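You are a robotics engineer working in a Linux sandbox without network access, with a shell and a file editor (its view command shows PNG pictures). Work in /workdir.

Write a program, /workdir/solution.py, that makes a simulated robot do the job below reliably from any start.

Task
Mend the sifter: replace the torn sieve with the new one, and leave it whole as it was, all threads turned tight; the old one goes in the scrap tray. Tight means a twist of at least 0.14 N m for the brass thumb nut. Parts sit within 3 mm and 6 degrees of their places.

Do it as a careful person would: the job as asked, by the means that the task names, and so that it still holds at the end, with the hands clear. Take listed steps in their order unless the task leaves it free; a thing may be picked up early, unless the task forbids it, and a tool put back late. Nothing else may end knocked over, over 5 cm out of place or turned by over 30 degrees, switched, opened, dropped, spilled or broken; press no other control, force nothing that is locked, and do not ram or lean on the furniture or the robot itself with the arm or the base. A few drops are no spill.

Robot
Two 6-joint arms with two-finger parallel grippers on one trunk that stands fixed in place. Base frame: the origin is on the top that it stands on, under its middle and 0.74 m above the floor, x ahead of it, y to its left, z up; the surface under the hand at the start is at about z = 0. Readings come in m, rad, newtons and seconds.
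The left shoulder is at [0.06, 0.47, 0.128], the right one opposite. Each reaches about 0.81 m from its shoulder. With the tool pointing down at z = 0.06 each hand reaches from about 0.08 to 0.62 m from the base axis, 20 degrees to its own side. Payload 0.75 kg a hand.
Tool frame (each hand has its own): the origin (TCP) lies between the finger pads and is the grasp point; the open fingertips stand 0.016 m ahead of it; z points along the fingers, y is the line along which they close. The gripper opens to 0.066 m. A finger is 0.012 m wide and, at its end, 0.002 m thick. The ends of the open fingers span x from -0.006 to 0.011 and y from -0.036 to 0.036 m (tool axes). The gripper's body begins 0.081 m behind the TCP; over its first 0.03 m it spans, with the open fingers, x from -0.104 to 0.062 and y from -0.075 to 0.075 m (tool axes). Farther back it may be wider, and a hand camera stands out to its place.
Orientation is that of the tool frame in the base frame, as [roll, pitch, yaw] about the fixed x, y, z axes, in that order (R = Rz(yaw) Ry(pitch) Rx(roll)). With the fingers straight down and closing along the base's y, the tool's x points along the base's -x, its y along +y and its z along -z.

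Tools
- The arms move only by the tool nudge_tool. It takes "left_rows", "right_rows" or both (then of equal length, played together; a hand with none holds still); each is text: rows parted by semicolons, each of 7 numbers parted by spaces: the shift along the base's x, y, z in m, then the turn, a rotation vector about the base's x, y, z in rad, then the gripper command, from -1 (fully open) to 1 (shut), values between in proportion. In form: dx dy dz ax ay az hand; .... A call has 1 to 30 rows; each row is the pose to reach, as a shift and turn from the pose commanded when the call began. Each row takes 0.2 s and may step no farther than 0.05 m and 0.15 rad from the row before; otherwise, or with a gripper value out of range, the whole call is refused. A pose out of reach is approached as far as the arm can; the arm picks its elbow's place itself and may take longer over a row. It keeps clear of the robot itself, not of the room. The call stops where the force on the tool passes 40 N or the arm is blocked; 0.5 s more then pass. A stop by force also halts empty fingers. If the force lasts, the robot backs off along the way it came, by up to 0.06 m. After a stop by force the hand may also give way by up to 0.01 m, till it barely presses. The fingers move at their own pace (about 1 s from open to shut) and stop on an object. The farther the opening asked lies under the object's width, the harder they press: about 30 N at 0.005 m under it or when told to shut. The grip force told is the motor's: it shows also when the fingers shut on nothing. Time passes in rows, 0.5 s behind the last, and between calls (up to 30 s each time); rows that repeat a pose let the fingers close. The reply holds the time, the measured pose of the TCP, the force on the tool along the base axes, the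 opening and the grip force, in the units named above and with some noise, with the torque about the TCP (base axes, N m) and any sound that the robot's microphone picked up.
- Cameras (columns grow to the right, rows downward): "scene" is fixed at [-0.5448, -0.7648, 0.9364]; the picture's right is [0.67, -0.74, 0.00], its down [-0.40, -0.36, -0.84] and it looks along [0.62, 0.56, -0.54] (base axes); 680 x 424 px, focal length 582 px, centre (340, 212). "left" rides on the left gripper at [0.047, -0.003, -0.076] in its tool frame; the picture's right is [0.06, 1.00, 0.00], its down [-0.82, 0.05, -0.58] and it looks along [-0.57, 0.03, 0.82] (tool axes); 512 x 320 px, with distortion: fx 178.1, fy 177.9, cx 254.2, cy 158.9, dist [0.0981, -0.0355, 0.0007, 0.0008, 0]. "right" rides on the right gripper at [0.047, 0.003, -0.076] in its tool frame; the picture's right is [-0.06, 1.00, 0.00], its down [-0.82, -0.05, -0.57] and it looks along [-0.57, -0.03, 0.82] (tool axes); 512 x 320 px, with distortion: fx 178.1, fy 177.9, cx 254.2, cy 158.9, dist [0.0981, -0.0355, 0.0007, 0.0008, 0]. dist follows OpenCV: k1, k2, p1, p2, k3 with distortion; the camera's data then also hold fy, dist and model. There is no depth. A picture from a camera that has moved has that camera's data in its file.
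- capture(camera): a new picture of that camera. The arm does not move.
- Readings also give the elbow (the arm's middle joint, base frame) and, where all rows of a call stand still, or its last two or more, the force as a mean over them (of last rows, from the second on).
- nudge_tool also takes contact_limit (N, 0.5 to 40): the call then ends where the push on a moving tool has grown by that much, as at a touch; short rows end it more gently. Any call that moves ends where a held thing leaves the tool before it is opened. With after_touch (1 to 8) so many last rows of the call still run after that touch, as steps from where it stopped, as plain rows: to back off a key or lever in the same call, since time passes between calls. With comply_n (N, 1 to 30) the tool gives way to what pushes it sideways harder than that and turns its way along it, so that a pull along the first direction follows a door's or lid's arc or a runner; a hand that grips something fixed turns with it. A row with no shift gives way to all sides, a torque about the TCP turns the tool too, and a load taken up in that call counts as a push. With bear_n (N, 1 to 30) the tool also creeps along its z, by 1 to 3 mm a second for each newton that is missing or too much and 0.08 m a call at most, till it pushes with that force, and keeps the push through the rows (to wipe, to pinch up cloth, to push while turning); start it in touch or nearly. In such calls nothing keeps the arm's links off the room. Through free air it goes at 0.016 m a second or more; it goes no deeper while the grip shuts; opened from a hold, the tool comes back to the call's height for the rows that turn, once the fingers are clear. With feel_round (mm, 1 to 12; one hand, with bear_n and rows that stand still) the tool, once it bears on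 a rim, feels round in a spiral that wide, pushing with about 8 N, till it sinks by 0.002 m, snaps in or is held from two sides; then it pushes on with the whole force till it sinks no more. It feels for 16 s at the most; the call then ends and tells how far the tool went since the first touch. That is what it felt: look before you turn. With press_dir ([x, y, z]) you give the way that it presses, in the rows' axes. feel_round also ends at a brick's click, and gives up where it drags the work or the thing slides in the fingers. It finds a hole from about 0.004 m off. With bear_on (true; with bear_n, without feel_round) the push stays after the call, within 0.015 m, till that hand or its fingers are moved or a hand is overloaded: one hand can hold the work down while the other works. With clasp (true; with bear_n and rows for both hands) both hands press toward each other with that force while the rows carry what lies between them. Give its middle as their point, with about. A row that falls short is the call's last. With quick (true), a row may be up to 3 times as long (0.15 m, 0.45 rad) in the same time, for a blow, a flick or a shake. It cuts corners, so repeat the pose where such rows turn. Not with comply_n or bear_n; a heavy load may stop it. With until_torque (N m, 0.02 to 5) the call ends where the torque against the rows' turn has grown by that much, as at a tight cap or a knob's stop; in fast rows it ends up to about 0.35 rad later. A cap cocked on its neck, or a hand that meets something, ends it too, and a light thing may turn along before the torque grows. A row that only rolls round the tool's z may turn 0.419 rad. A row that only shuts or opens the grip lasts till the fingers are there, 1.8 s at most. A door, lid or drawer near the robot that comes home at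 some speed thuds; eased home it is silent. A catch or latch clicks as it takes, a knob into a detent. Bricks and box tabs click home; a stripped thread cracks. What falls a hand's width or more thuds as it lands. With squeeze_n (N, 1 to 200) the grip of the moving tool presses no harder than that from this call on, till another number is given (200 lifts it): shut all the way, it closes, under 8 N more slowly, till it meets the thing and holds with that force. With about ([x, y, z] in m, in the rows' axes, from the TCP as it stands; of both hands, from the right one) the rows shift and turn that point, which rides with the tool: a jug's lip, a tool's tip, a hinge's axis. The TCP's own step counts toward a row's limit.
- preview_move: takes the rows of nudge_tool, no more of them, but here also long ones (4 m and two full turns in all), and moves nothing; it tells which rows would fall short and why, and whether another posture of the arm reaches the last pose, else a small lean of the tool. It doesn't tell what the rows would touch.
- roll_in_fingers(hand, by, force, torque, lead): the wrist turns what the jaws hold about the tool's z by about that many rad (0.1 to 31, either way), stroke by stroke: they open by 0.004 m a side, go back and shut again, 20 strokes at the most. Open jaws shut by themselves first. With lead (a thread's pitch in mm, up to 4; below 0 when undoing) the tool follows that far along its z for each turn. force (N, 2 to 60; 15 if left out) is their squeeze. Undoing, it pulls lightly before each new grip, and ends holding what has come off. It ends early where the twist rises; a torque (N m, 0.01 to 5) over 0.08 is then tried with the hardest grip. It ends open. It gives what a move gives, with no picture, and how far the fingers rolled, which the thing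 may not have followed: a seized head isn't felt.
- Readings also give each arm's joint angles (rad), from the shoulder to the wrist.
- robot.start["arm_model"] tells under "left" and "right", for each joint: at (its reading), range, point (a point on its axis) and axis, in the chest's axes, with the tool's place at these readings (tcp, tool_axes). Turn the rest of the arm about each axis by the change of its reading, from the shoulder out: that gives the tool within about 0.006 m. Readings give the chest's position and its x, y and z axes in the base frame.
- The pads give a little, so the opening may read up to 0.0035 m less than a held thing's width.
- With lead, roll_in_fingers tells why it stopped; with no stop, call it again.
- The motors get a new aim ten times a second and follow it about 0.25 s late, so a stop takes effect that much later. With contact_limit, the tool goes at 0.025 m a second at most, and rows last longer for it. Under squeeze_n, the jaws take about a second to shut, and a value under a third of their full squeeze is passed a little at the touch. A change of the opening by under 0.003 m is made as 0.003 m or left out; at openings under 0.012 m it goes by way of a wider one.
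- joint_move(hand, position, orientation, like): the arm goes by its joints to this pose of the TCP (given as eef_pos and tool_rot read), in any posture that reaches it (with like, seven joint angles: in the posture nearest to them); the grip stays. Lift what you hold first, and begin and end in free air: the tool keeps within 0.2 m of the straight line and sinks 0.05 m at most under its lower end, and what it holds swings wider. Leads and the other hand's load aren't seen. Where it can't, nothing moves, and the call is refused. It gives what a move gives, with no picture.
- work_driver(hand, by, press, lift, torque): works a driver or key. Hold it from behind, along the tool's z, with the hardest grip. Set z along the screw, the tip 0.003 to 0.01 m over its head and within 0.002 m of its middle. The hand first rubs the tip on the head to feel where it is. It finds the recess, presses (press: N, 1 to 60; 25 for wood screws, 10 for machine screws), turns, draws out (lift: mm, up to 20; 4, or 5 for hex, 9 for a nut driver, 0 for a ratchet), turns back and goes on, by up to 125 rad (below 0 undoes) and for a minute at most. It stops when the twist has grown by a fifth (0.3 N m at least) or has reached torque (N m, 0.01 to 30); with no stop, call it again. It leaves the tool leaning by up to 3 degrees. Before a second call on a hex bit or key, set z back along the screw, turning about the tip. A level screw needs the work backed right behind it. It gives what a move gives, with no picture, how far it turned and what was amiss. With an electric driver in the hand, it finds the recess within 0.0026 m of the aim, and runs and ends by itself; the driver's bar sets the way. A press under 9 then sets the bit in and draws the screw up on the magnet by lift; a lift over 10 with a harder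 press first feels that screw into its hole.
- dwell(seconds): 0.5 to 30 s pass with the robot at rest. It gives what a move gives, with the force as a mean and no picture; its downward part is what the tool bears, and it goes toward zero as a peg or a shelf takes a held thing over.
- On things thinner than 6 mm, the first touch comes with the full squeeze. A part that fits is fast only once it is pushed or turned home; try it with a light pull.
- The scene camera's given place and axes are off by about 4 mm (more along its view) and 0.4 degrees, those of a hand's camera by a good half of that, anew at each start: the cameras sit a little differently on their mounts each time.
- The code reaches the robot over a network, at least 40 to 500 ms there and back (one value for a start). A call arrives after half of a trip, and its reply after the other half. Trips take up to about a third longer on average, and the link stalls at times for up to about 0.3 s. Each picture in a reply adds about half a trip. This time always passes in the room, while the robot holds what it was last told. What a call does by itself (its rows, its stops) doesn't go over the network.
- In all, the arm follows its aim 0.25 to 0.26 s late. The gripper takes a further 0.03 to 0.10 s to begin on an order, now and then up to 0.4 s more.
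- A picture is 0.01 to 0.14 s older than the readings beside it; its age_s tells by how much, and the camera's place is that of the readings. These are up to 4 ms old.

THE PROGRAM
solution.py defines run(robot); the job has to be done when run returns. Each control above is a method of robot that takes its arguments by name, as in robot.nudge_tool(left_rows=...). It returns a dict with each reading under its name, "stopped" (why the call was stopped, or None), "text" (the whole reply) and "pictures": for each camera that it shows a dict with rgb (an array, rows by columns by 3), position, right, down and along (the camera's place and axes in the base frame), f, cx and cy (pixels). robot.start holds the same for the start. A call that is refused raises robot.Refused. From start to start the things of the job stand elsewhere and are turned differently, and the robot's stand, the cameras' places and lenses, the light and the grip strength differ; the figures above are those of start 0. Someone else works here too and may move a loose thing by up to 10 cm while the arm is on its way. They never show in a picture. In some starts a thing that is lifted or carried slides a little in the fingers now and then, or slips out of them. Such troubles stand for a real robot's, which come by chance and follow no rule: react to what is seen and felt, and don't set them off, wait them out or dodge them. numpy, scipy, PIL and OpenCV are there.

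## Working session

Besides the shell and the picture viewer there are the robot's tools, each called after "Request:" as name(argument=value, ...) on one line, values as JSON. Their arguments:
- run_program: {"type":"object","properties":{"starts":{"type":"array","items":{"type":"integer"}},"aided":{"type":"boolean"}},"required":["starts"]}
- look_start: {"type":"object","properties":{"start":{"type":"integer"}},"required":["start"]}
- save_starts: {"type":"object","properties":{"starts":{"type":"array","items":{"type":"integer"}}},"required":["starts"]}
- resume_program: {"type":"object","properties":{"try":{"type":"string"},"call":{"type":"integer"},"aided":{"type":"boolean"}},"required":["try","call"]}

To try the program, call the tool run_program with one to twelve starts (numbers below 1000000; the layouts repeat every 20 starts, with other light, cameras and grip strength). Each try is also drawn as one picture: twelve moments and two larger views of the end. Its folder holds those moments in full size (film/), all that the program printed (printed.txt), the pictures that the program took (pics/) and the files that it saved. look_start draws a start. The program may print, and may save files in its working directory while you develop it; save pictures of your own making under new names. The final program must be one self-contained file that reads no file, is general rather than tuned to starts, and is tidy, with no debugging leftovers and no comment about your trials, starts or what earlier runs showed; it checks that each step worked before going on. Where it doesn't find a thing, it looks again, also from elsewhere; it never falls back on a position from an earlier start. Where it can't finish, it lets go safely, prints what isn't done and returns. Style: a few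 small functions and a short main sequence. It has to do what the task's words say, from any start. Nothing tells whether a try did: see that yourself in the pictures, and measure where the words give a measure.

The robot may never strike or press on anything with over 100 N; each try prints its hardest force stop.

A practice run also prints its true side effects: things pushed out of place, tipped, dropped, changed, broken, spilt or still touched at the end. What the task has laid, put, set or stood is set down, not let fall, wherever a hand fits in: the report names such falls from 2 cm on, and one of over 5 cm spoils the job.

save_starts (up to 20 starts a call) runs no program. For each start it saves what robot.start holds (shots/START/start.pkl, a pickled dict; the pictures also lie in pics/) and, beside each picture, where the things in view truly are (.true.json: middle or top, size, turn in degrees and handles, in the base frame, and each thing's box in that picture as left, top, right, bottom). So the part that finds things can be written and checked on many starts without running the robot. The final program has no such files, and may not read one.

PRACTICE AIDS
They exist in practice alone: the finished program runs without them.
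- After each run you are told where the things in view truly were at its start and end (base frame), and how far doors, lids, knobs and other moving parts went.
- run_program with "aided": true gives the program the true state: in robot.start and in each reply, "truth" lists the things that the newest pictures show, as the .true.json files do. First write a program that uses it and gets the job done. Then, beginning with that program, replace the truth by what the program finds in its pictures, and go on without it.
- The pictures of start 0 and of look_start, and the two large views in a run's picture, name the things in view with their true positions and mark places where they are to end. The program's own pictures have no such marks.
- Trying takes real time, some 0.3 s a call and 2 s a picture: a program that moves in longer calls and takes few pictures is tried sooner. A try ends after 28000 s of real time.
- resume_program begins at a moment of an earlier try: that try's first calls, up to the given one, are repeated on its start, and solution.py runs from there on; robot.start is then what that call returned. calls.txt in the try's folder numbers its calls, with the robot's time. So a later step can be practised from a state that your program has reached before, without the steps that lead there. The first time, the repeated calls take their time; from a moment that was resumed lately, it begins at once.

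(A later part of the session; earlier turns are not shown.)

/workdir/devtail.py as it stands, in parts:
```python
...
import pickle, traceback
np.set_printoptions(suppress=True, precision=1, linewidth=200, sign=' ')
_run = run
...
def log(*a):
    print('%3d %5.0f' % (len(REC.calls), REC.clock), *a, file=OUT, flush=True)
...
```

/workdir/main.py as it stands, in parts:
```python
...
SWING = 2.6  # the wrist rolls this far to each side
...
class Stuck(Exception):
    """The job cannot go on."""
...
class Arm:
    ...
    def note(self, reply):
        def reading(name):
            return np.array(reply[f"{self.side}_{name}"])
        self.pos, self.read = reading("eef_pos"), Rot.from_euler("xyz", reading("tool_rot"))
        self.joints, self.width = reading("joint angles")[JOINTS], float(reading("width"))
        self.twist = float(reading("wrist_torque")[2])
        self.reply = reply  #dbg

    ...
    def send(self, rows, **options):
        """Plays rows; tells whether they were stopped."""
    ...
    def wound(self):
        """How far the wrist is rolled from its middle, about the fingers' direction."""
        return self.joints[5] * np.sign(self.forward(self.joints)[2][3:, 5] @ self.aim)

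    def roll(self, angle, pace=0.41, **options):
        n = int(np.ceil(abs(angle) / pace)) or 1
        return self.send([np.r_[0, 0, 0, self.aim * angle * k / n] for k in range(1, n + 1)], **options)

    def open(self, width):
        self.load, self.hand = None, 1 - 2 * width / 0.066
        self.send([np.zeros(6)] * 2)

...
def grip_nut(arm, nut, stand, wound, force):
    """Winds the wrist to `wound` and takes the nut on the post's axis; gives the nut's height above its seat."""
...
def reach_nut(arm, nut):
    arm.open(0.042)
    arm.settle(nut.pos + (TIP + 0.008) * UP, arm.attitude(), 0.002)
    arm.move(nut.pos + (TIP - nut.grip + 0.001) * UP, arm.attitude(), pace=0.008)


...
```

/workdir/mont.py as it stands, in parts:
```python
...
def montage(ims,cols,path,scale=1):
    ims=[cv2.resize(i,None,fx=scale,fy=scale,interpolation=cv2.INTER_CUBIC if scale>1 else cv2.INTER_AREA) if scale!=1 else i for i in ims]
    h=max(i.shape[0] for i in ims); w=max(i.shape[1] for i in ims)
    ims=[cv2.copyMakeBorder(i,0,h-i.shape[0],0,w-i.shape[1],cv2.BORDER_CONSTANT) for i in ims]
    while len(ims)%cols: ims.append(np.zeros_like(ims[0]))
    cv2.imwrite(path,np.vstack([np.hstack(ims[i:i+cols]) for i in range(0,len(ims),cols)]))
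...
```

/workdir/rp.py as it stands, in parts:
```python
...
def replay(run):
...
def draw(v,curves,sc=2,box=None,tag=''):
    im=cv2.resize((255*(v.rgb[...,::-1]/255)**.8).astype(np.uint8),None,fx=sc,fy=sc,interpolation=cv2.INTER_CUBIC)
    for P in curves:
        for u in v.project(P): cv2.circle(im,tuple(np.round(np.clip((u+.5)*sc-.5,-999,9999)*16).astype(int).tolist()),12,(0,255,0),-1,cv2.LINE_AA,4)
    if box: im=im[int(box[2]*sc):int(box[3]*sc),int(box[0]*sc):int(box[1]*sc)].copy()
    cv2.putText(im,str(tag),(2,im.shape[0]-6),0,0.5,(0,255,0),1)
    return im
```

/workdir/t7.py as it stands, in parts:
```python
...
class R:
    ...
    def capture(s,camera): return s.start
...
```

View /workdir/tmp/m.png

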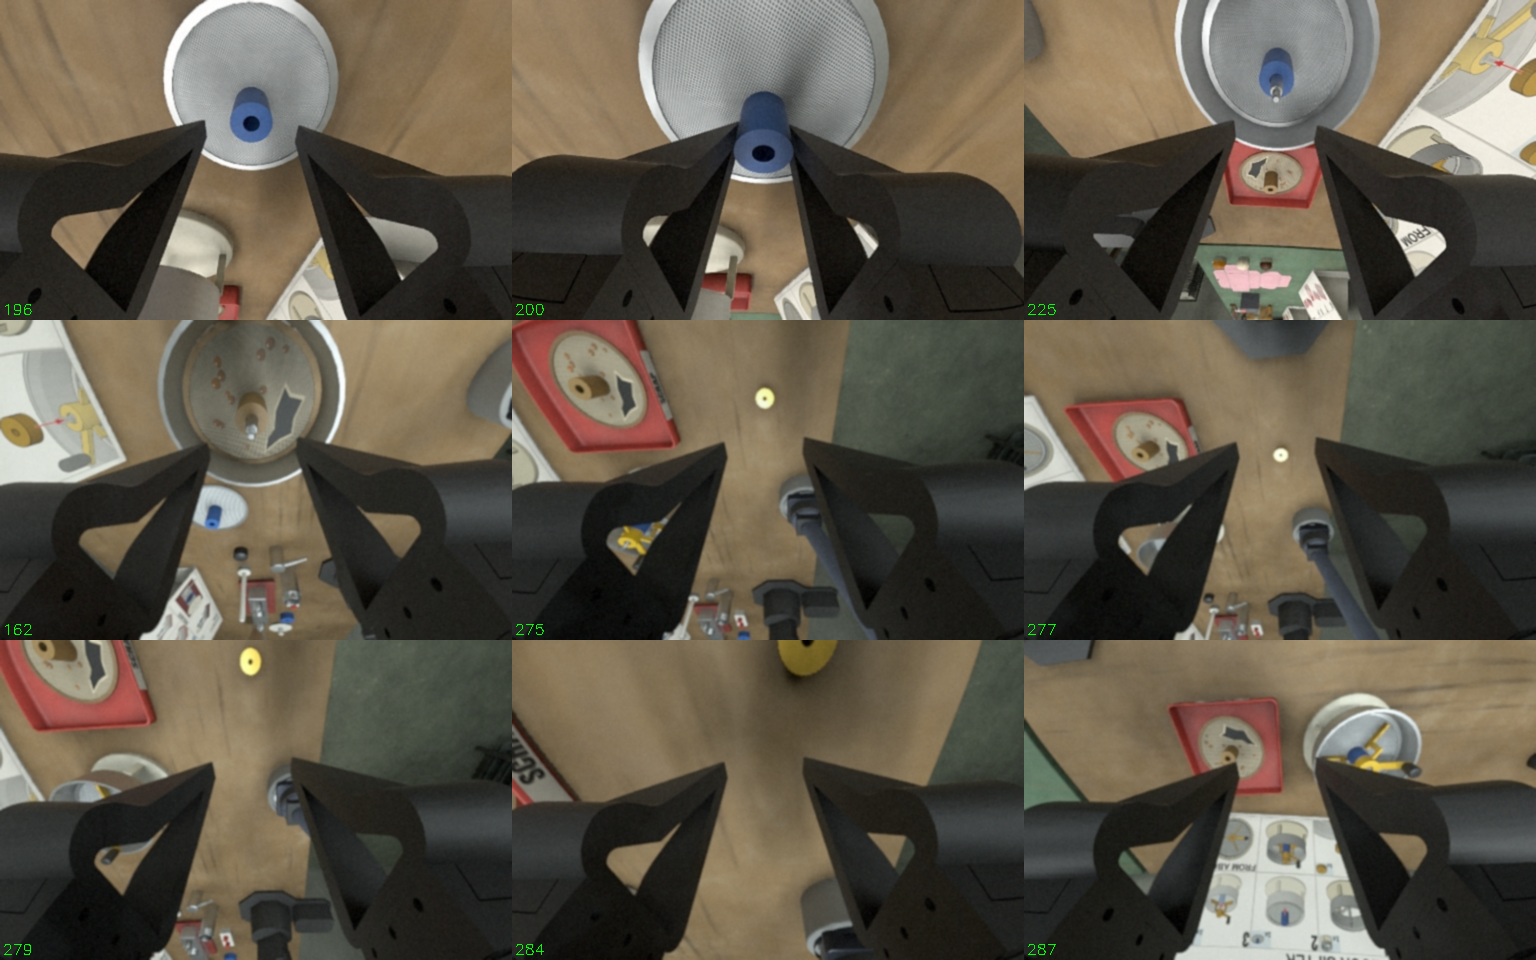

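```bash
cd /workdir && cp main.py main_014.py && sed -n 385,394p runs/014_start3/calls.txt && cat > exp1.py <<'E'

def screw_on(arm, nut, stand):
    reach_nut(arm, nut)
    for stroke in range(6):
        rise = grip_nut(arm, nut, stand, -SWING, 12)
        stopped = arm.roll(2 * SWING, until_torque=0.1)
        arm.open(0.042)
    def probe(tag):
        r = arm.robot.capture(camera=arm.side)
        t = {x['name']: x for x in r['truth']}
        n = t.get('brass thumb nut', {}); s = t.get('yellow sweeper', {})
        log('X', tag, 'wound %.2f' % arm.wound(), 'tq', arm.reply['right_wrist_torque'], 'F', arm.reply['right_wrist_force'], 'w %.4f g %.1f' % (arm.width, arm.reply['right_finger_force']), 'nut', n.get('yaw'), n.get('centre'), 'sw', s.get('yaw'), [(k, v.get('yaw')) for k, v in t.items() if 'sifter' in k or 'stand' in k])
    for force, steps in ((12, [.8, .8, .8, .4, .4, .3, .3, .3, .3, .3, .3]), (12, [.15] * 6 + [.4] * 2), (20, [.15] * 6 + [.4] * 2), (30, [.15] * 6 + [.4] * 3)):
        grip_nut(arm, nut, stand, -SWING, force)
        probe('grip %d' % force)
        for a in steps:
            n = int(np.ceil(a / .2))
            arm.send([np.r_[0, 0, 0, arm.aim * a * min(k / n, 1)] for k in range(1, n + 4)])
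            probe('step')
        arm.open(0.042)
        probe('open')
    log(arm.reply['text'])
    r = arm.robot.roll_in_fingers(hand=arm.side, by=2, force=15, torque=0.25, lead=1)
    arm.note(r); log(r['text']); probe('rif')
    raise Stuck('experiment')
E
(cat main_014.py exp1.py devtail.py; echo "RESUME = ('014_start3', 387)") > solution.py; python3 - <<'E'
import pickle
s,c=pickle.load(open('/workdir/runs/014_start3/rec.pkl','rb'))
for i in (384,385,386,387,392,402): print(i+1,c[i][0],{k:(v[:60] if isinstance(v,str) else v) for k,v in c[i][1].items()})
print(c[402][2]['text'])
print(c[395][2]['truth'])
E
```

```text
385 525.8 s nudge_tool
386 527.0 s nudge_tool
387 530.2 s nudge_tool
388 530.3 s capture
389 531.4 s nudge_tool
390 532.4 s nudge_tool
391 533.4 s nudge_tool
392 535.4 s nudge_tool
393 539.5 s nudge_tool
394 540.9 s nudge_tool
385 nudge_tool {'right_rows': '0.00000 0.00000 0.00000 0.04866 -0.00413 -0.39701 1.00000;0.', 'until_torque': 0.1}
386 nudge_tool {'right_rows': '0.00000 0.00000 0.00000 0.00000 0.00000 0.00000 -0.27273;0.0'}
387 nudge_tool {'right_rows': '0.00000 0.00000 0.00000 -0.04881 0.00415 0.39823 -0.27273;0.'}
388 capture {'camera': 'right'}
393 nudge_tool {'right_rows': '0.00000 0.00000 0.00000 0.04686 -0.00610 -0.39720 1.00000;0.', 'until_torque': 0.1}
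403 nudge_tool {'right_rows': '0.00000 0.00000 0.00000 0.04875 -0.00238 -0.39701 1.00000;0.', 'until_torque': 0.1}
clock: 554.6
left_eef_pos: [0.1991, 0.3034, 0.3183]
left_tool_rot: [3.081, 0.036, 3.138]
left_wrist_force: [0.4, 0.4, 0.2]
left_wrist_torque: [0.02, 0.02, -0.03]
left_width: 0.0444
left_finger_force: 0.2
left_joint angles: [0.935, -0.407, 0.0, 1.672, -0.068, 1.902, 0.909]
left_elbow: [0.0217, 0.5209, 0.427]
right_eef_pos: [0.3155, -0.0063, 0.1481]
right_tool_rot: [-3.01, 0.058, -2.382]
right_wrist_force: [1.3, 3.2, 4.8]
right_wrist_torque: [-0.06, 0.06, -0.02]
right_width: 0.0259
right_finger_force: 10.5
right_joint angles: [1.121, 0.644, 0.0, 0.883, -0.143, 1.609, 0.358]
right_elbow: [0.159, -0.2651, 0.3321]
right joints allow a turn about the tool's z of: [2.618, -3.316]
chest position: [-0.0, -0.0002, 0.128]
chest axes: [[1.0, 0.0, 0.0], [0.0, 1.0, 0.0], [0.0, 0.0, 1.0]]
stopped in row 10 (right hand): the torque grew by the amount asked; the commanded pose is now the measured one
[{'name': 'new sieve', 'centre': [0.315, -0.01, 0.084], 'size': [0.133, 0.133, 0.04], 'yaw': -112.0, 'tilt': 0, 'foot_top_z': [0.064, 0.104]}, {'name': 'yellow sweeper', 'centre': [0.315, -0.009, 0.104], 'size': [0.12, 0.102, 0.068], 'yaw': -82.0, 'tilt': 0, 'foot_top_z': [0.07, 0.138]}, {'name': 'brass thumb nut', 'centre': [0.315, -0.01, 0.132], 'size': [0.028, 0.028, 0.014], 'yaw': -170.0, 'tilt': 0, 'foot_top_z': [0.125, 0.139]}, {'name': 'torn sieve', 'centre': [0.318, -0.237, 0.024], 'size': [0.133, 0.133, 0.04], 'yaw': -92.0, 'tilt': 0, 'foot_top_z': [0.004, 0.044]}, {'name': 'scrap tray', 'top': [0.32, -0.23, 0.004], 'size': [0.176, 0.176], 'yaw': -90.0}, {'name': 'sifter stand', 'centre': [0.315, -0.01, 0.068], 'size': [0.164, 0.164, 0.137], 'yaw': -90.0, 'tilt': 0, 'foot_top_z':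 [0.0, 0.137]}, {'name': 'scrap tray', 'centre': [0.32, -0.23, 0.015], 'size': [0.185, 0.185, 0.03], 'yaw': -90.0, 'tilt': 0, 'foot_top_z': [0.0, 0.03]}, {'name': 'filling nozzle', 'centre': [0.261, 0.354, 0.025], 'size': [0.036, 0.089, 0.05], 'yaw': -65.0, 'tilt': 0, 'foot_top_z': [0.0, 0.05]}, {'name': 'leaflet', 'centre': [0.595, -0.142, 0.133], 'size': [0.42, 0.193, 0.265], 'yaw': -96.0, 'tilt': 0, 'foot_top_z': [0.0, 0.265]}, {'name': 'pump barrel', 'centre': [0.255, 0.45, 0.043], 'size': [0.047, 0.047, 0.085], 'yaw': -90.0, 'tilt': 0, 'foot_top_z': [0.0, 0.085]}, {'name': 'black push cap', 'centre': [0.375, 0.365, 0.011], 'size': [0.038, 0.038, 0.022], 'yaw': -90.0, 'tilt': 0, 'foot_top_z': [0.0, 0.022]}, {'name': 'white piston', 'centre': [0.375, 0.45, 0.059], 'size': [0.035, 0.035, 0.118], 'yaw': -90.0, 'tilt': 0, 'foot_top_z': [0.0, 0.118]}]
```

Request:
resume_program(try="014_start3", call=387, aided=true)

```text
start 3: the program ran to its end; ended at 704 s after 114 calls; force stops 0; side effects: none; picture: runs/015_start3/film.png
truly, at the start (base frame, m): new sieve middle [0.408, 0.204, 0.02], turned -111.0 degrees; yellow sweeper middle [0.315, -0.008, 0.104], turned -90.0 degrees; brass thumb nut middle [0.315, -0.01, 0.132], turned -90.0 degrees; torn sieve middle [0.315, -0.01, 0.084], turned -90.0 degrees; scrap tray top [0.32, -0.23, 0.004], turned -90.0 degrees; scrap tray middle [0.32, -0.23, 0.015], turned -90.0 degrees; sifter stand middle [0.315, -0.01, 0.068], turned -90.0 degrees; leaflet middle [0.595, -0.142, 0.133], turned -96.0 degrees; filling nozzle middle [0.261, 0.354, 0.025], turned -65.0 degrees; black push cap middle [0.375, 0.365, 0.011], turned -90.0 degrees; pump barrel middle [0.255, 0.45, 0.043], turned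 -90.0 degrees; white piston middle [0.375, 0.45, 0.059], turned -90.0 degrees
truly, at the end (base frame, m): new sieve middle [0.315, -0.01, 0.084], turned -112.0 degrees; yellow sweeper middle [0.314, -0.008, 0.104], turned -82.0 degrees; brass thumb nut middle [0.315, -0.01, 0.132], turned 20.0 degrees; torn sieve middle [0.318, -0.237, 0.024], turned -92.0 degrees; scrap tray top [0.32, -0.23, 0.004], turned -90.0 degrees; sifter stand middle [0.315, -0.01, 0.068], turned -90.0 degrees; scrap tray middle [0.32, -0.23, 0.015], turned -90.0 degrees; filling nozzle middle [0.261, 0.354, 0.025], turned -65.0 degrees; leaflet middle [0.595, -0.142, 0.133], turned -96.0 degrees; pump barrel middle [0.255, 0.45, 0.043], turned -90.0 degrees; black push cap middle [0.375, 0.365, 0.011], turned -90.0 degrees; white piston middle [0.375, 0.45, 0.059], turned -90.0 degrees
Not done: experiment
```

```bash
cd /workdir && sed -i 's/precision=1,/precision=2,/' devtail.py; grep -E " X |stopped|roll|SOUND" runs/015_start3/out.txt | awk '$1+0>387 || $1 !~ /^[0-9]+$/' | sed 's/  */ /g' | cut -c1-220; tail -n 22 runs/015_start3/out.txt | cut -c1-400 | tail -n 9
```

```text
393 551 X grip 12 wound -2.59 tq [0.04, 0.02, 0.04] F [1.3, 2.4, 0.2] w 0.0276 g 10.0 nut 71.0 [0.315, -0.01, 0.133] sw -82.0 [('sifter stand', -90.0)]
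395 553 X step wound -1.79 tq [-0.07, 0.05, 0.06] F [3.0, 4.0, 0.1] w 0.0276 g 9.7 nut 26.0 [0.315, -0.01, 0.133] sw -82.0 [('sifter stand', -90.0)]
397 555 X step wound -0.98 tq [-0.1, 0.23, 0.07] F [5.4, 7.4, 1.4] w 0.0276 g 10.9 nut -20.0 [0.315, -0.01, 0.133] sw -82.0 [('sifter stand', -90.0)]
399 557 X step wound -0.17 tq [0.18, 0.04, 0.06] F [1.9, 0.8, 0.7] w 0.0278 g 11.6 nut -67.0 [0.315, -0.01, 0.132] sw -82.0 [('sifter stand', -90.0)]
401 559 X step wound 0.23 tq [0.13, 0.09, 0.09] F [-1.5, -3.7, -4.3] w 0.0264 g 9.9 nut -96.0 [0.315, -0.01, 0.132] sw -82.0 [('sifter stand', -90.0)]
403 561 X step wound 0.63 tq [0.09, 0.01, 0.06] F [-0.7, -3.5, -3.5] w 0.0264 g 9.7 nut -119.0 [0.315, -0.01, 0.132] sw -82.0 [('sifter stand', -90.0)]
405 562 X step wound 0.93 tq [0.2, -0.01, 0.15] F [-1.4, -3.2, -6.5] w 0.0262 g 9.4 nut -137.0 [0.315, -0.01, 0.132] sw -82.0 [('sifter stand', -90.0)]
407 564 X step wound 1.22 tq [0.08, -0.11, 0.12] F [-0.1, -1.4, -4.8] w 0.0262 g 9.7 nut -154.0 [0.315, -0.01, 0.132] sw -82.0 [('sifter stand', -90.0)]
409 566 X step wound 1.51 tq [0.16, -0.11, 0.1] F [-0.1, -1.1, -7.0] w 0.0259 g 10.2 nut -171.0 [0.315, -0.01, 0.132] sw -82.0 [('sifter stand', -90.0)]
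411 568 X step wound 1.81 tq [0.09, -0.08, 0.13] F [1.5, 3.0, -5.7] w 0.0259 g 9.1 nut 172.0 [0.315, -0.01, 0.132] sw -82.0 [('sifter stand', -90.0)]
413 570 X step wound 2.11 tq [0.12, -0.08, 0.1] F [4.5, 3.8, -7.6] w 0.0259 g 9.6 nut 155.0 [0.315, -0.01, 0.132] sw -82.0 [('sifter stand', -90.0)]
415 572 X step wound 2.41 tq [0.2, -0.05, 0.08] F [1.6, 1.8, -7.8] w 0.0257 g 9.8 nut 128.0 [0.315, -0.01, 0.132] sw -82.0 [('sifter stand', -90.0)]
417 574 X open wound 2.41 tq [0.03, -0.02, 0.02] F [0.8, 1.7, -0.1] w 0.0415 g 0.0 nut 128.0 [0.315, -0.01, 0.132] sw -82.0 [('sifter stand', -90.0)]
426 584 X grip 12 wound -2.59 tq [-0.08, 0.08, -0.01] F [2.5, 6.2, 0.7] w 0.0269 g 10.1 nut 128.0 [0.315, -0.01, 0.132] sw -82.0 [('sifter stand', -90.0)]
428 586 X step wound -2.45 tq [-0.03, -0.01, 0.04] F [2.2, 4.4, 0.8] w 0.0264 g 9.8 nut 122.0 [0.315, -0.01, 0.132] sw -82.0 [('sifter stand', -90.0)]
430 587 X step wound -2.30 tq [-0.09, 0.03, 0.08] F [1.4, 5.3, -0.3] w 0.0262 g 9.9 nut 116.0 [0.315, -0.01, 0.132] sw -82.0 [('sifter stand', -90.0)]
432 589 X step wound -2.15 tq [-0.07, 0.02, 0.08] F [3.4, 4.0, -0.1] w 0.0259 g 10.3 nut 108.0 [0.315, -0.01, 0.132] sw -82.0 [('sifter stand', -90.0)]
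434 591 X step wound -1.99 tq [0.0, -0.04, 0.06] F [1.5, 2.4, 0.1] w 0.0259 g 10.3 nut 100.0 [0.315, -0.01, 0.132] sw -82.0 [('sifter stand', -90.0)]
436 592 X step wound -1.84 tq [-0.12, 0.04, 0.01] F [2.7, 5.0, 0.1] w 0.0257 g 9.4 nut 94.0 [0.315, -0.01, 0.132] sw -82.0 [('sifter stand', -90.0)]
438 594 X step wound -1.69 tq [-0.21, 0.12, 0.03] F [3.2, 5.6, 2.1] w 0.0257 g 10.1 nut 86.0 [0.315, -0.01, 0.132] sw -82.0 [('sifter stand', -90.0)]
440 596 X step wound -1.29 tq [-0.06, 0.04, 0.08] F [-0.6, -1.4, 0.4] w 0.0257 g 9.5 nut 64.0 [0.315, -0.01, 0.132] sw -82.0 [('sifter stand', -90.0)]
442 598 X step wound -0.88 tq [-0.15, 0.2, 0.12] F [-0.1, 1.2, 1.8] w 0.0257 g 10.1 nut 44.0 [0.315, -0.01, 0.132] sw -82.0 [('sifter stand', -90.0)]
444 599 X open wound -0.88 tq [-0.03, 0.05, 0.03] F [-0.4, 0.4, -1.9] w 0.0418 g 0.0 nut 44.0 [0.315, -0.01, 0.132] sw -82.0 [('sifter stand', -90.0)]
452 607 X grip 20 wound -2.60 tq [-0.11, -0.07, -0.04] F [4.3, 8.4, 0.4] w 0.0262 g 18.0 nut 44.0 [0.315, -0.01, 0.132] sw -82.0 [('sifter stand', -90.0)]
454 608 X step wound -2.46 tq [-0.1, -0.03, 0.11] F [2.4, 6.5, 0.3] w 0.0252 g 18.3 nut 42.0 [0.315, -0.01, 0.132] sw -82.0 [('sifter stand', -90.0)]
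456 610 X step wound -2.31 tq [-0.13, -0.05, 0.19] F [2.7, 7.1, 0.1] w 0.0252 g 19.1 nut 34.0 [0.315, -0.01, 0.132] sw -82.0 [('sifter stand', -90.0)]
458 612 X step wound -2.16 tq [-0.13, 0.04, 0.27] F [3.0, 5.9, 1.3] w 0.0252 g 18.5 nut 27.0 [0.315, -0.01, 0.132] sw -82.0 [('sifter stand', -90.0)]
460 613 X step wound -2.01 tq [-0.11, 0.09, 0.35] F [2.8, 7.3, 0.0] w 0.0252 g 18.5 nut 20.0 [0.315, -0.01, 0.132] sw -82.0 [('sifter stand', -90.0)]
462 615 X step wound -1.86 tq [-0.21, 0.08, 0.34] F [4.7, 9.1, 0.7] w 0.0262 g 21.4 nut 20.0 [0.315, -0.01, 0.132] sw -82.0 [('sifter stand', -90.0)]
464 616 X step wound -1.70 tq [-0.04, -0.05, 0.24] F [5.0, 7.6, -0.9] w 0.0269 g 20.2 nut 20.0 [0.315, -0.01, 0.132] sw -82.0 [('sifter stand', -90.0)]
466 618 X step wound -1.30 tq [-0.06, 0.02, 0.07] F [2.6, 3.1, 0.8] w 0.0245 g 17.8 nut 20.0 [0.315, -0.01, 0.132] sw -82.0 [('sifter stand', -90.0)]
468 620 X step wound -0.89 tq [-0.03, 0.05, 0.0] F [-1.8, -7.0, -0.8] w 0.0192 g 19.2 nut 20.0 [0.316, -0.009, 0.132] sw -82.0 [('sifter stand', -90.0)]
470 621 X open wound -0.89 tq [-0.1, 0.01, 0.0] F [-0.2, 0.1, -0.3] w 0.0422 g 0.2 nut 20.0 [0.315, -0.01, 0.132] sw -82.0 [('sifter stand', -90.0)]
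479 629 X grip 30 wound -2.59 tq [-0.02, 0.03, -0.04] F [3.3, 4.2, -0.2] w 0.0264 g 32.6 nut 20.0 [0.315, -0.01, 0.132] sw -82.0 [('sifter stand', -90.0)]
481 631 X step wound -2.46 tq [-0.11, 0.05, 0.38] F [4.2, 6.4, 0.5] w 0.0269 g 33.1 nut 20.0 [0.315, -0.01, 0.132] sw -82.0 [('sifter stand', -90.0)]
483 632 X step wound -2.30 tq [-0.04, 0.07, 0.18] F [3.6, 6.3, 0.4] w 0.0269 g 33.0 nut 20.0 [0.315, -0.01, 0.132] sw -82.0 [('sifter stand', -90.0)]
485 634 X step wound -2.14 tq [-0.09, 0.07, -0.01] F [4.0, 6.2, -0.2] w 0.0259 g 33.0 nut 20.0 [0.315, -0.01, 0.132] sw -82.0 [('sifter stand', -90.0)]
487 635 X step wound -2.00 tq [-0.22, 0.1, 0.41] F [3.3, 6.1, 1.3] w 0.0250 g 33.6 nut 20.0 [0.315, -0.01, 0.132] sw -82.0 [('sifter stand', -90.0)]
489 637 X step wound -1.86 tq [0.02, -0.04, 0.58] F [2.4, 3.4, -0.8] w 0.0259 g 32.5 nut 20.0 [0.315, -0.01, 0.132] sw -82.0 [('sifter stand', -90.0)]
491 638 X step wound -1.70 tq [-0.13, 0.04, 0.41] F [4.9, 6.2, 0.2] w 0.0266 g 32.9 nut 20.0 [0.315, -0.01, 0.132] sw -82.0 [('sifter stand', -90.0)]
493 640 X step wound -1.29 tq [-0.27, 0.16, 0.36] F [4.3, 2.5, 2.2] w 0.0245 g 32.9 nut 20.0 [0.315, -0.01, 0.132] sw -82.0 [('sifter stand', -90.0)]
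495 642 X step wound -0.88 tq [0.01, 0.01, 0.07] F [-0.8, -8.1, -0.4] w 0.0190 g 32.7 nut 20.0 [0.316, -0.009, 0.132] sw -82.0 [('sifter stand', -90.0)]
497 644 X step wound -0.47 tq [-0.2, -0.01, 0.11] F [-0.6, -6.0, 2.3] w 0.0103 g 33.2 nut 19.0 [0.319, -0.004, 0.134] sw -82.0 [('sifter stand', -90.0)]
499 645 X open wound -0.46 tq [-0.09, 0.01, -0.01] F [-1.0, -3.0, -1.0] w 0.0425 g 0.0 nut 20.0 [0.315, -0.01, 0.132] sw -82.0 [('sifter stand', -90.0)]
fingers rolled: 1.047
stopped: the twist at the wrist rose to the torque asked for
501 704 X rif wound 2.08 tq [0.03, -0.01, 0.05] F [-0.5, -0.2, 0.1] w 0.0655 g 0.1 nut 20.0 [0.315, -0.01, 0.132] sw -82.0 [('sifter stand', -90.0)]
right_joint angles: [1.124, 0.623, 0.0, 0.962, -0.133, 1.529, 2.082]
right_elbow: [0.157, -0.2679, 0.3368]
chest position: [-0.0, -0.0002, 0.128]
chest axes: [[1.0, 0.0, 0.0], [0.0, 1.0, 0.0], [0.0, 0.0, 1.0]]
fingers rolled: 1.047
strokes: 3
stopped: the twist at the wrist rose to the torque asked for
501   704       T new [315, -10, 84] -112.0 0 sweeper [314, -8, 104] -82.0 0 nut [315, -10, 132] 20.0 0 torn [318, -237, 24] -92.0 0
501   704 X rif wound 2.08 tq [0.03, -0.01, 0.05] F [-0.5, -0.2, 0.1] w 0.0655 g 0.1 nut 20.0 [0.315, -0.01, 0.132] sw -82.0 [('sifter stand', -90.0)]
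```

```bash
cd /workdir && cat > mv.py <<'E'
# lists jumps of things that are not held (aided runs)
import pickle,sys,numpy as np
for run in sys.argv[1:]:
    s,c=pickle.load(open(f'/workdir/runs/{run}/rec.pkl','rb'))
    last={}; hand={'left':None,'right':None}
    for i,(n,k,r) in enumerate(c):
        for sd in hand:
            if sd+'_eef_pos' in r: hand[sd]=(np.array(r[sd+'_eef_pos']),r[sd+'_width'])
        if n!='capture': continue
        for t in r.get('truth') or []:
            if 'centre' not in t: continue
            p=np.array(t['centre']); nm=t['name']
            held=any(h is not None and np.linalg.norm(h[0]-p)<.05 and h[1]<.032 for h in hand.values())
            if nm in last:
                q,j,qh,y,tl=last[nm]
                if not held and (np.linalg.norm(p-q)>.0045 and not (qh and np.linalg.norm((p-q)[:2])<.01) or t['tilt']>8 and tl<=8):
                    d=min(np.linalg.norm(h[0]-q) for h in hand.values() if h)
                    print(run,nm,'calls',j+1,i+1,(q*1e3).round(),'->',(p*1e3).round(),'yaw',y,t['yaw'],'tilt',t['tilt'],'was held' if qh else 'hand %.0f mm'%(d*1e3))
            last[nm]=(p,i,held,t['yaw'],t['tilt'])
E
python3 mv.py 014_start8 014_start3; python3 - <<'E'
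from rp import *
V,view=replay('014_start3')
for i,(u,v) in ((275,(252,78)),(277,(257,135)),(279,(250,21))):
    im=np.asarray(V[i]['pic']['rgb']); print(i, im[v,u-9:u+10:2].tolist())
E
```

```text
014_start8 new sieve calls 18 20 [264. 260.  20.] -> [329. 315.  20.] yaw 126.0 126.0 tilt 0 hand 57 mm
014_start8 leaflet calls 23 26 [ 522. -100.  133.] -> [554. 690. 133.] yaw -82.0 -90.0 tilt 0 hand 419 mm
014_start8 leaflet calls 26 26 [554. 690. 133.] -> [ 522. -100.  133.] yaw -90.0 -82.0 tilt 0 hand 435 mm
014_start8 leaflet calls 26 28 [ 522. -100.  133.] -> [554. 690. 133.] yaw -82.0 -90.0 tilt 0 hand 419 mm
014_start8 leaflet calls 28 28 [554. 690. 133.] -> [ 522. -100.  133.] yaw -90.0 -82.0 tilt 0 hand 444 mm
014_start8 leaflet calls 213 213 [ 522. -100.  133.] -> [554. 690. 133.] yaw -82.0 -90.0 tilt 0 hand 416 mm
014_start8 leaflet calls 213 215 [554. 690. 133.] -> [ 522. -100.  133.] yaw -90.0 -82.0 tilt 0 hand 441 mm
014_start8 leaflet calls 215 215 [ 522. -100.  133.] -> [554. 690. 133.] yaw -82.0 -90.0 tilt 0 hand 417 mm
014_start8 leaflet calls 215 217 [554. 690. 133.] -> [ 522. -100.  133.] yaw -90.0 -82.0 tilt 0 hand 445 mm
014_start8 leaflet calls 217 217 [ 522. -100.  133.] -> [554. 690. 133.] yaw -82.0 -90.0 tilt 0 hand 417 mm
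014_start8 leaflet calls 217 221 [554. 690. 133.] -> [ 522. -100.  133.] yaw -90.0 -82.0 tilt 0 hand 452 mm
014_start8 leaflet calls 221 221 [ 522. -100.  133.] -> [554. 690. 133.] yaw -82.0 -90.0 tilt 0 hand 417 mm
014_start8 leaflet calls 221 223 [554. 690. 133.] -> [ 522. -100.  133.] yaw -90.0 -82.0 tilt 0 hand 445 mm
014_start8 leaflet calls 223 223 [ 522. -100.  133.] -> [554. 690. 133.] yaw -82.0 -90.0 tilt 0 hand 417 mm
014_start8 leaflet calls 223 226 [554. 690. 133.] -> [ 522. -100.  133.] yaw -90.0 -82.0 tilt 0 hand 690 mm
014_start3 brass thumb nut calls 282 284 [  66. -207.    7.] -> [  40. -262.    7.] yaw 18.0 16.0 tilt 0 hand 42 mm
275 [[167, 161, 110], [246, 249, 189], [241, 250, 191], [238, 242, 183], [139, 131, 73], [98, 86, 23], [229, 227, 145], [248, 252, 158], [245, 249, 150], [212, 206, 120]]
277 [[134, 120, 80], [240, 237, 196], [252, 255, 228], [249, 249, 217], [149, 149, 105], [224, 229, 186], [254, 255, 220], [247, 251, 207], [144, 133, 99], [113, 96, 67]]
279 [[241, 241, 145], [254, 252, 142], [255, 255, 142], [234, 232, 133], [83, 73, 16], [95, 78, 14], [232, 210, 98], [253, 228, 96], [255, 227, 92], [237, 210, 95]]
```

```bash
cd /workdir
cat > t9.py <<'E'
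from rp import *
import main
ims=[]
for run,idx in (('014_start3',(156,175,181)),('014_start8',None)):
    V,view=replay(run)
    if idx is None:
        L=[l.split() for l in open(f'runs/{run}/out.txt')]
        i=[int(l[0]) for l in L if l[2:5]==['glimpse','scrap','tray']][-1]; j=[int(l[0]) for l in L if l[2:5]==['held','torn','sieve']][-1]; k=[int(l[0]) for l in L if l[2:5]==['measure','torn','sieve']][-1]
        idx=(i,j,k)
    for i in idx:
        t=[t for t in V[i]['truth'] if t['name']=='scrap tray' and 'centre' in t][0]
        c=np.array(t['centre'])*[1,1,0]+[0.001,.004,.03+V[i]['floor']]
        h=.0925; P=np.vstack([np.linspace(a,b,20) for a,b in zip([[h,h,0],[h,-h,0],[-h,-h,0],[-h,h,0]],[[h,-h,0],[-h,-h,0],[-h,h,0],[h,h,0]])])
        ims.append(draw(view(i),[c+P],1.5,(60,450,0,250),i))
mont.montage(ims,3,'tmp/m.png')
E
python3 t9.py
```

```text
(no output)
```

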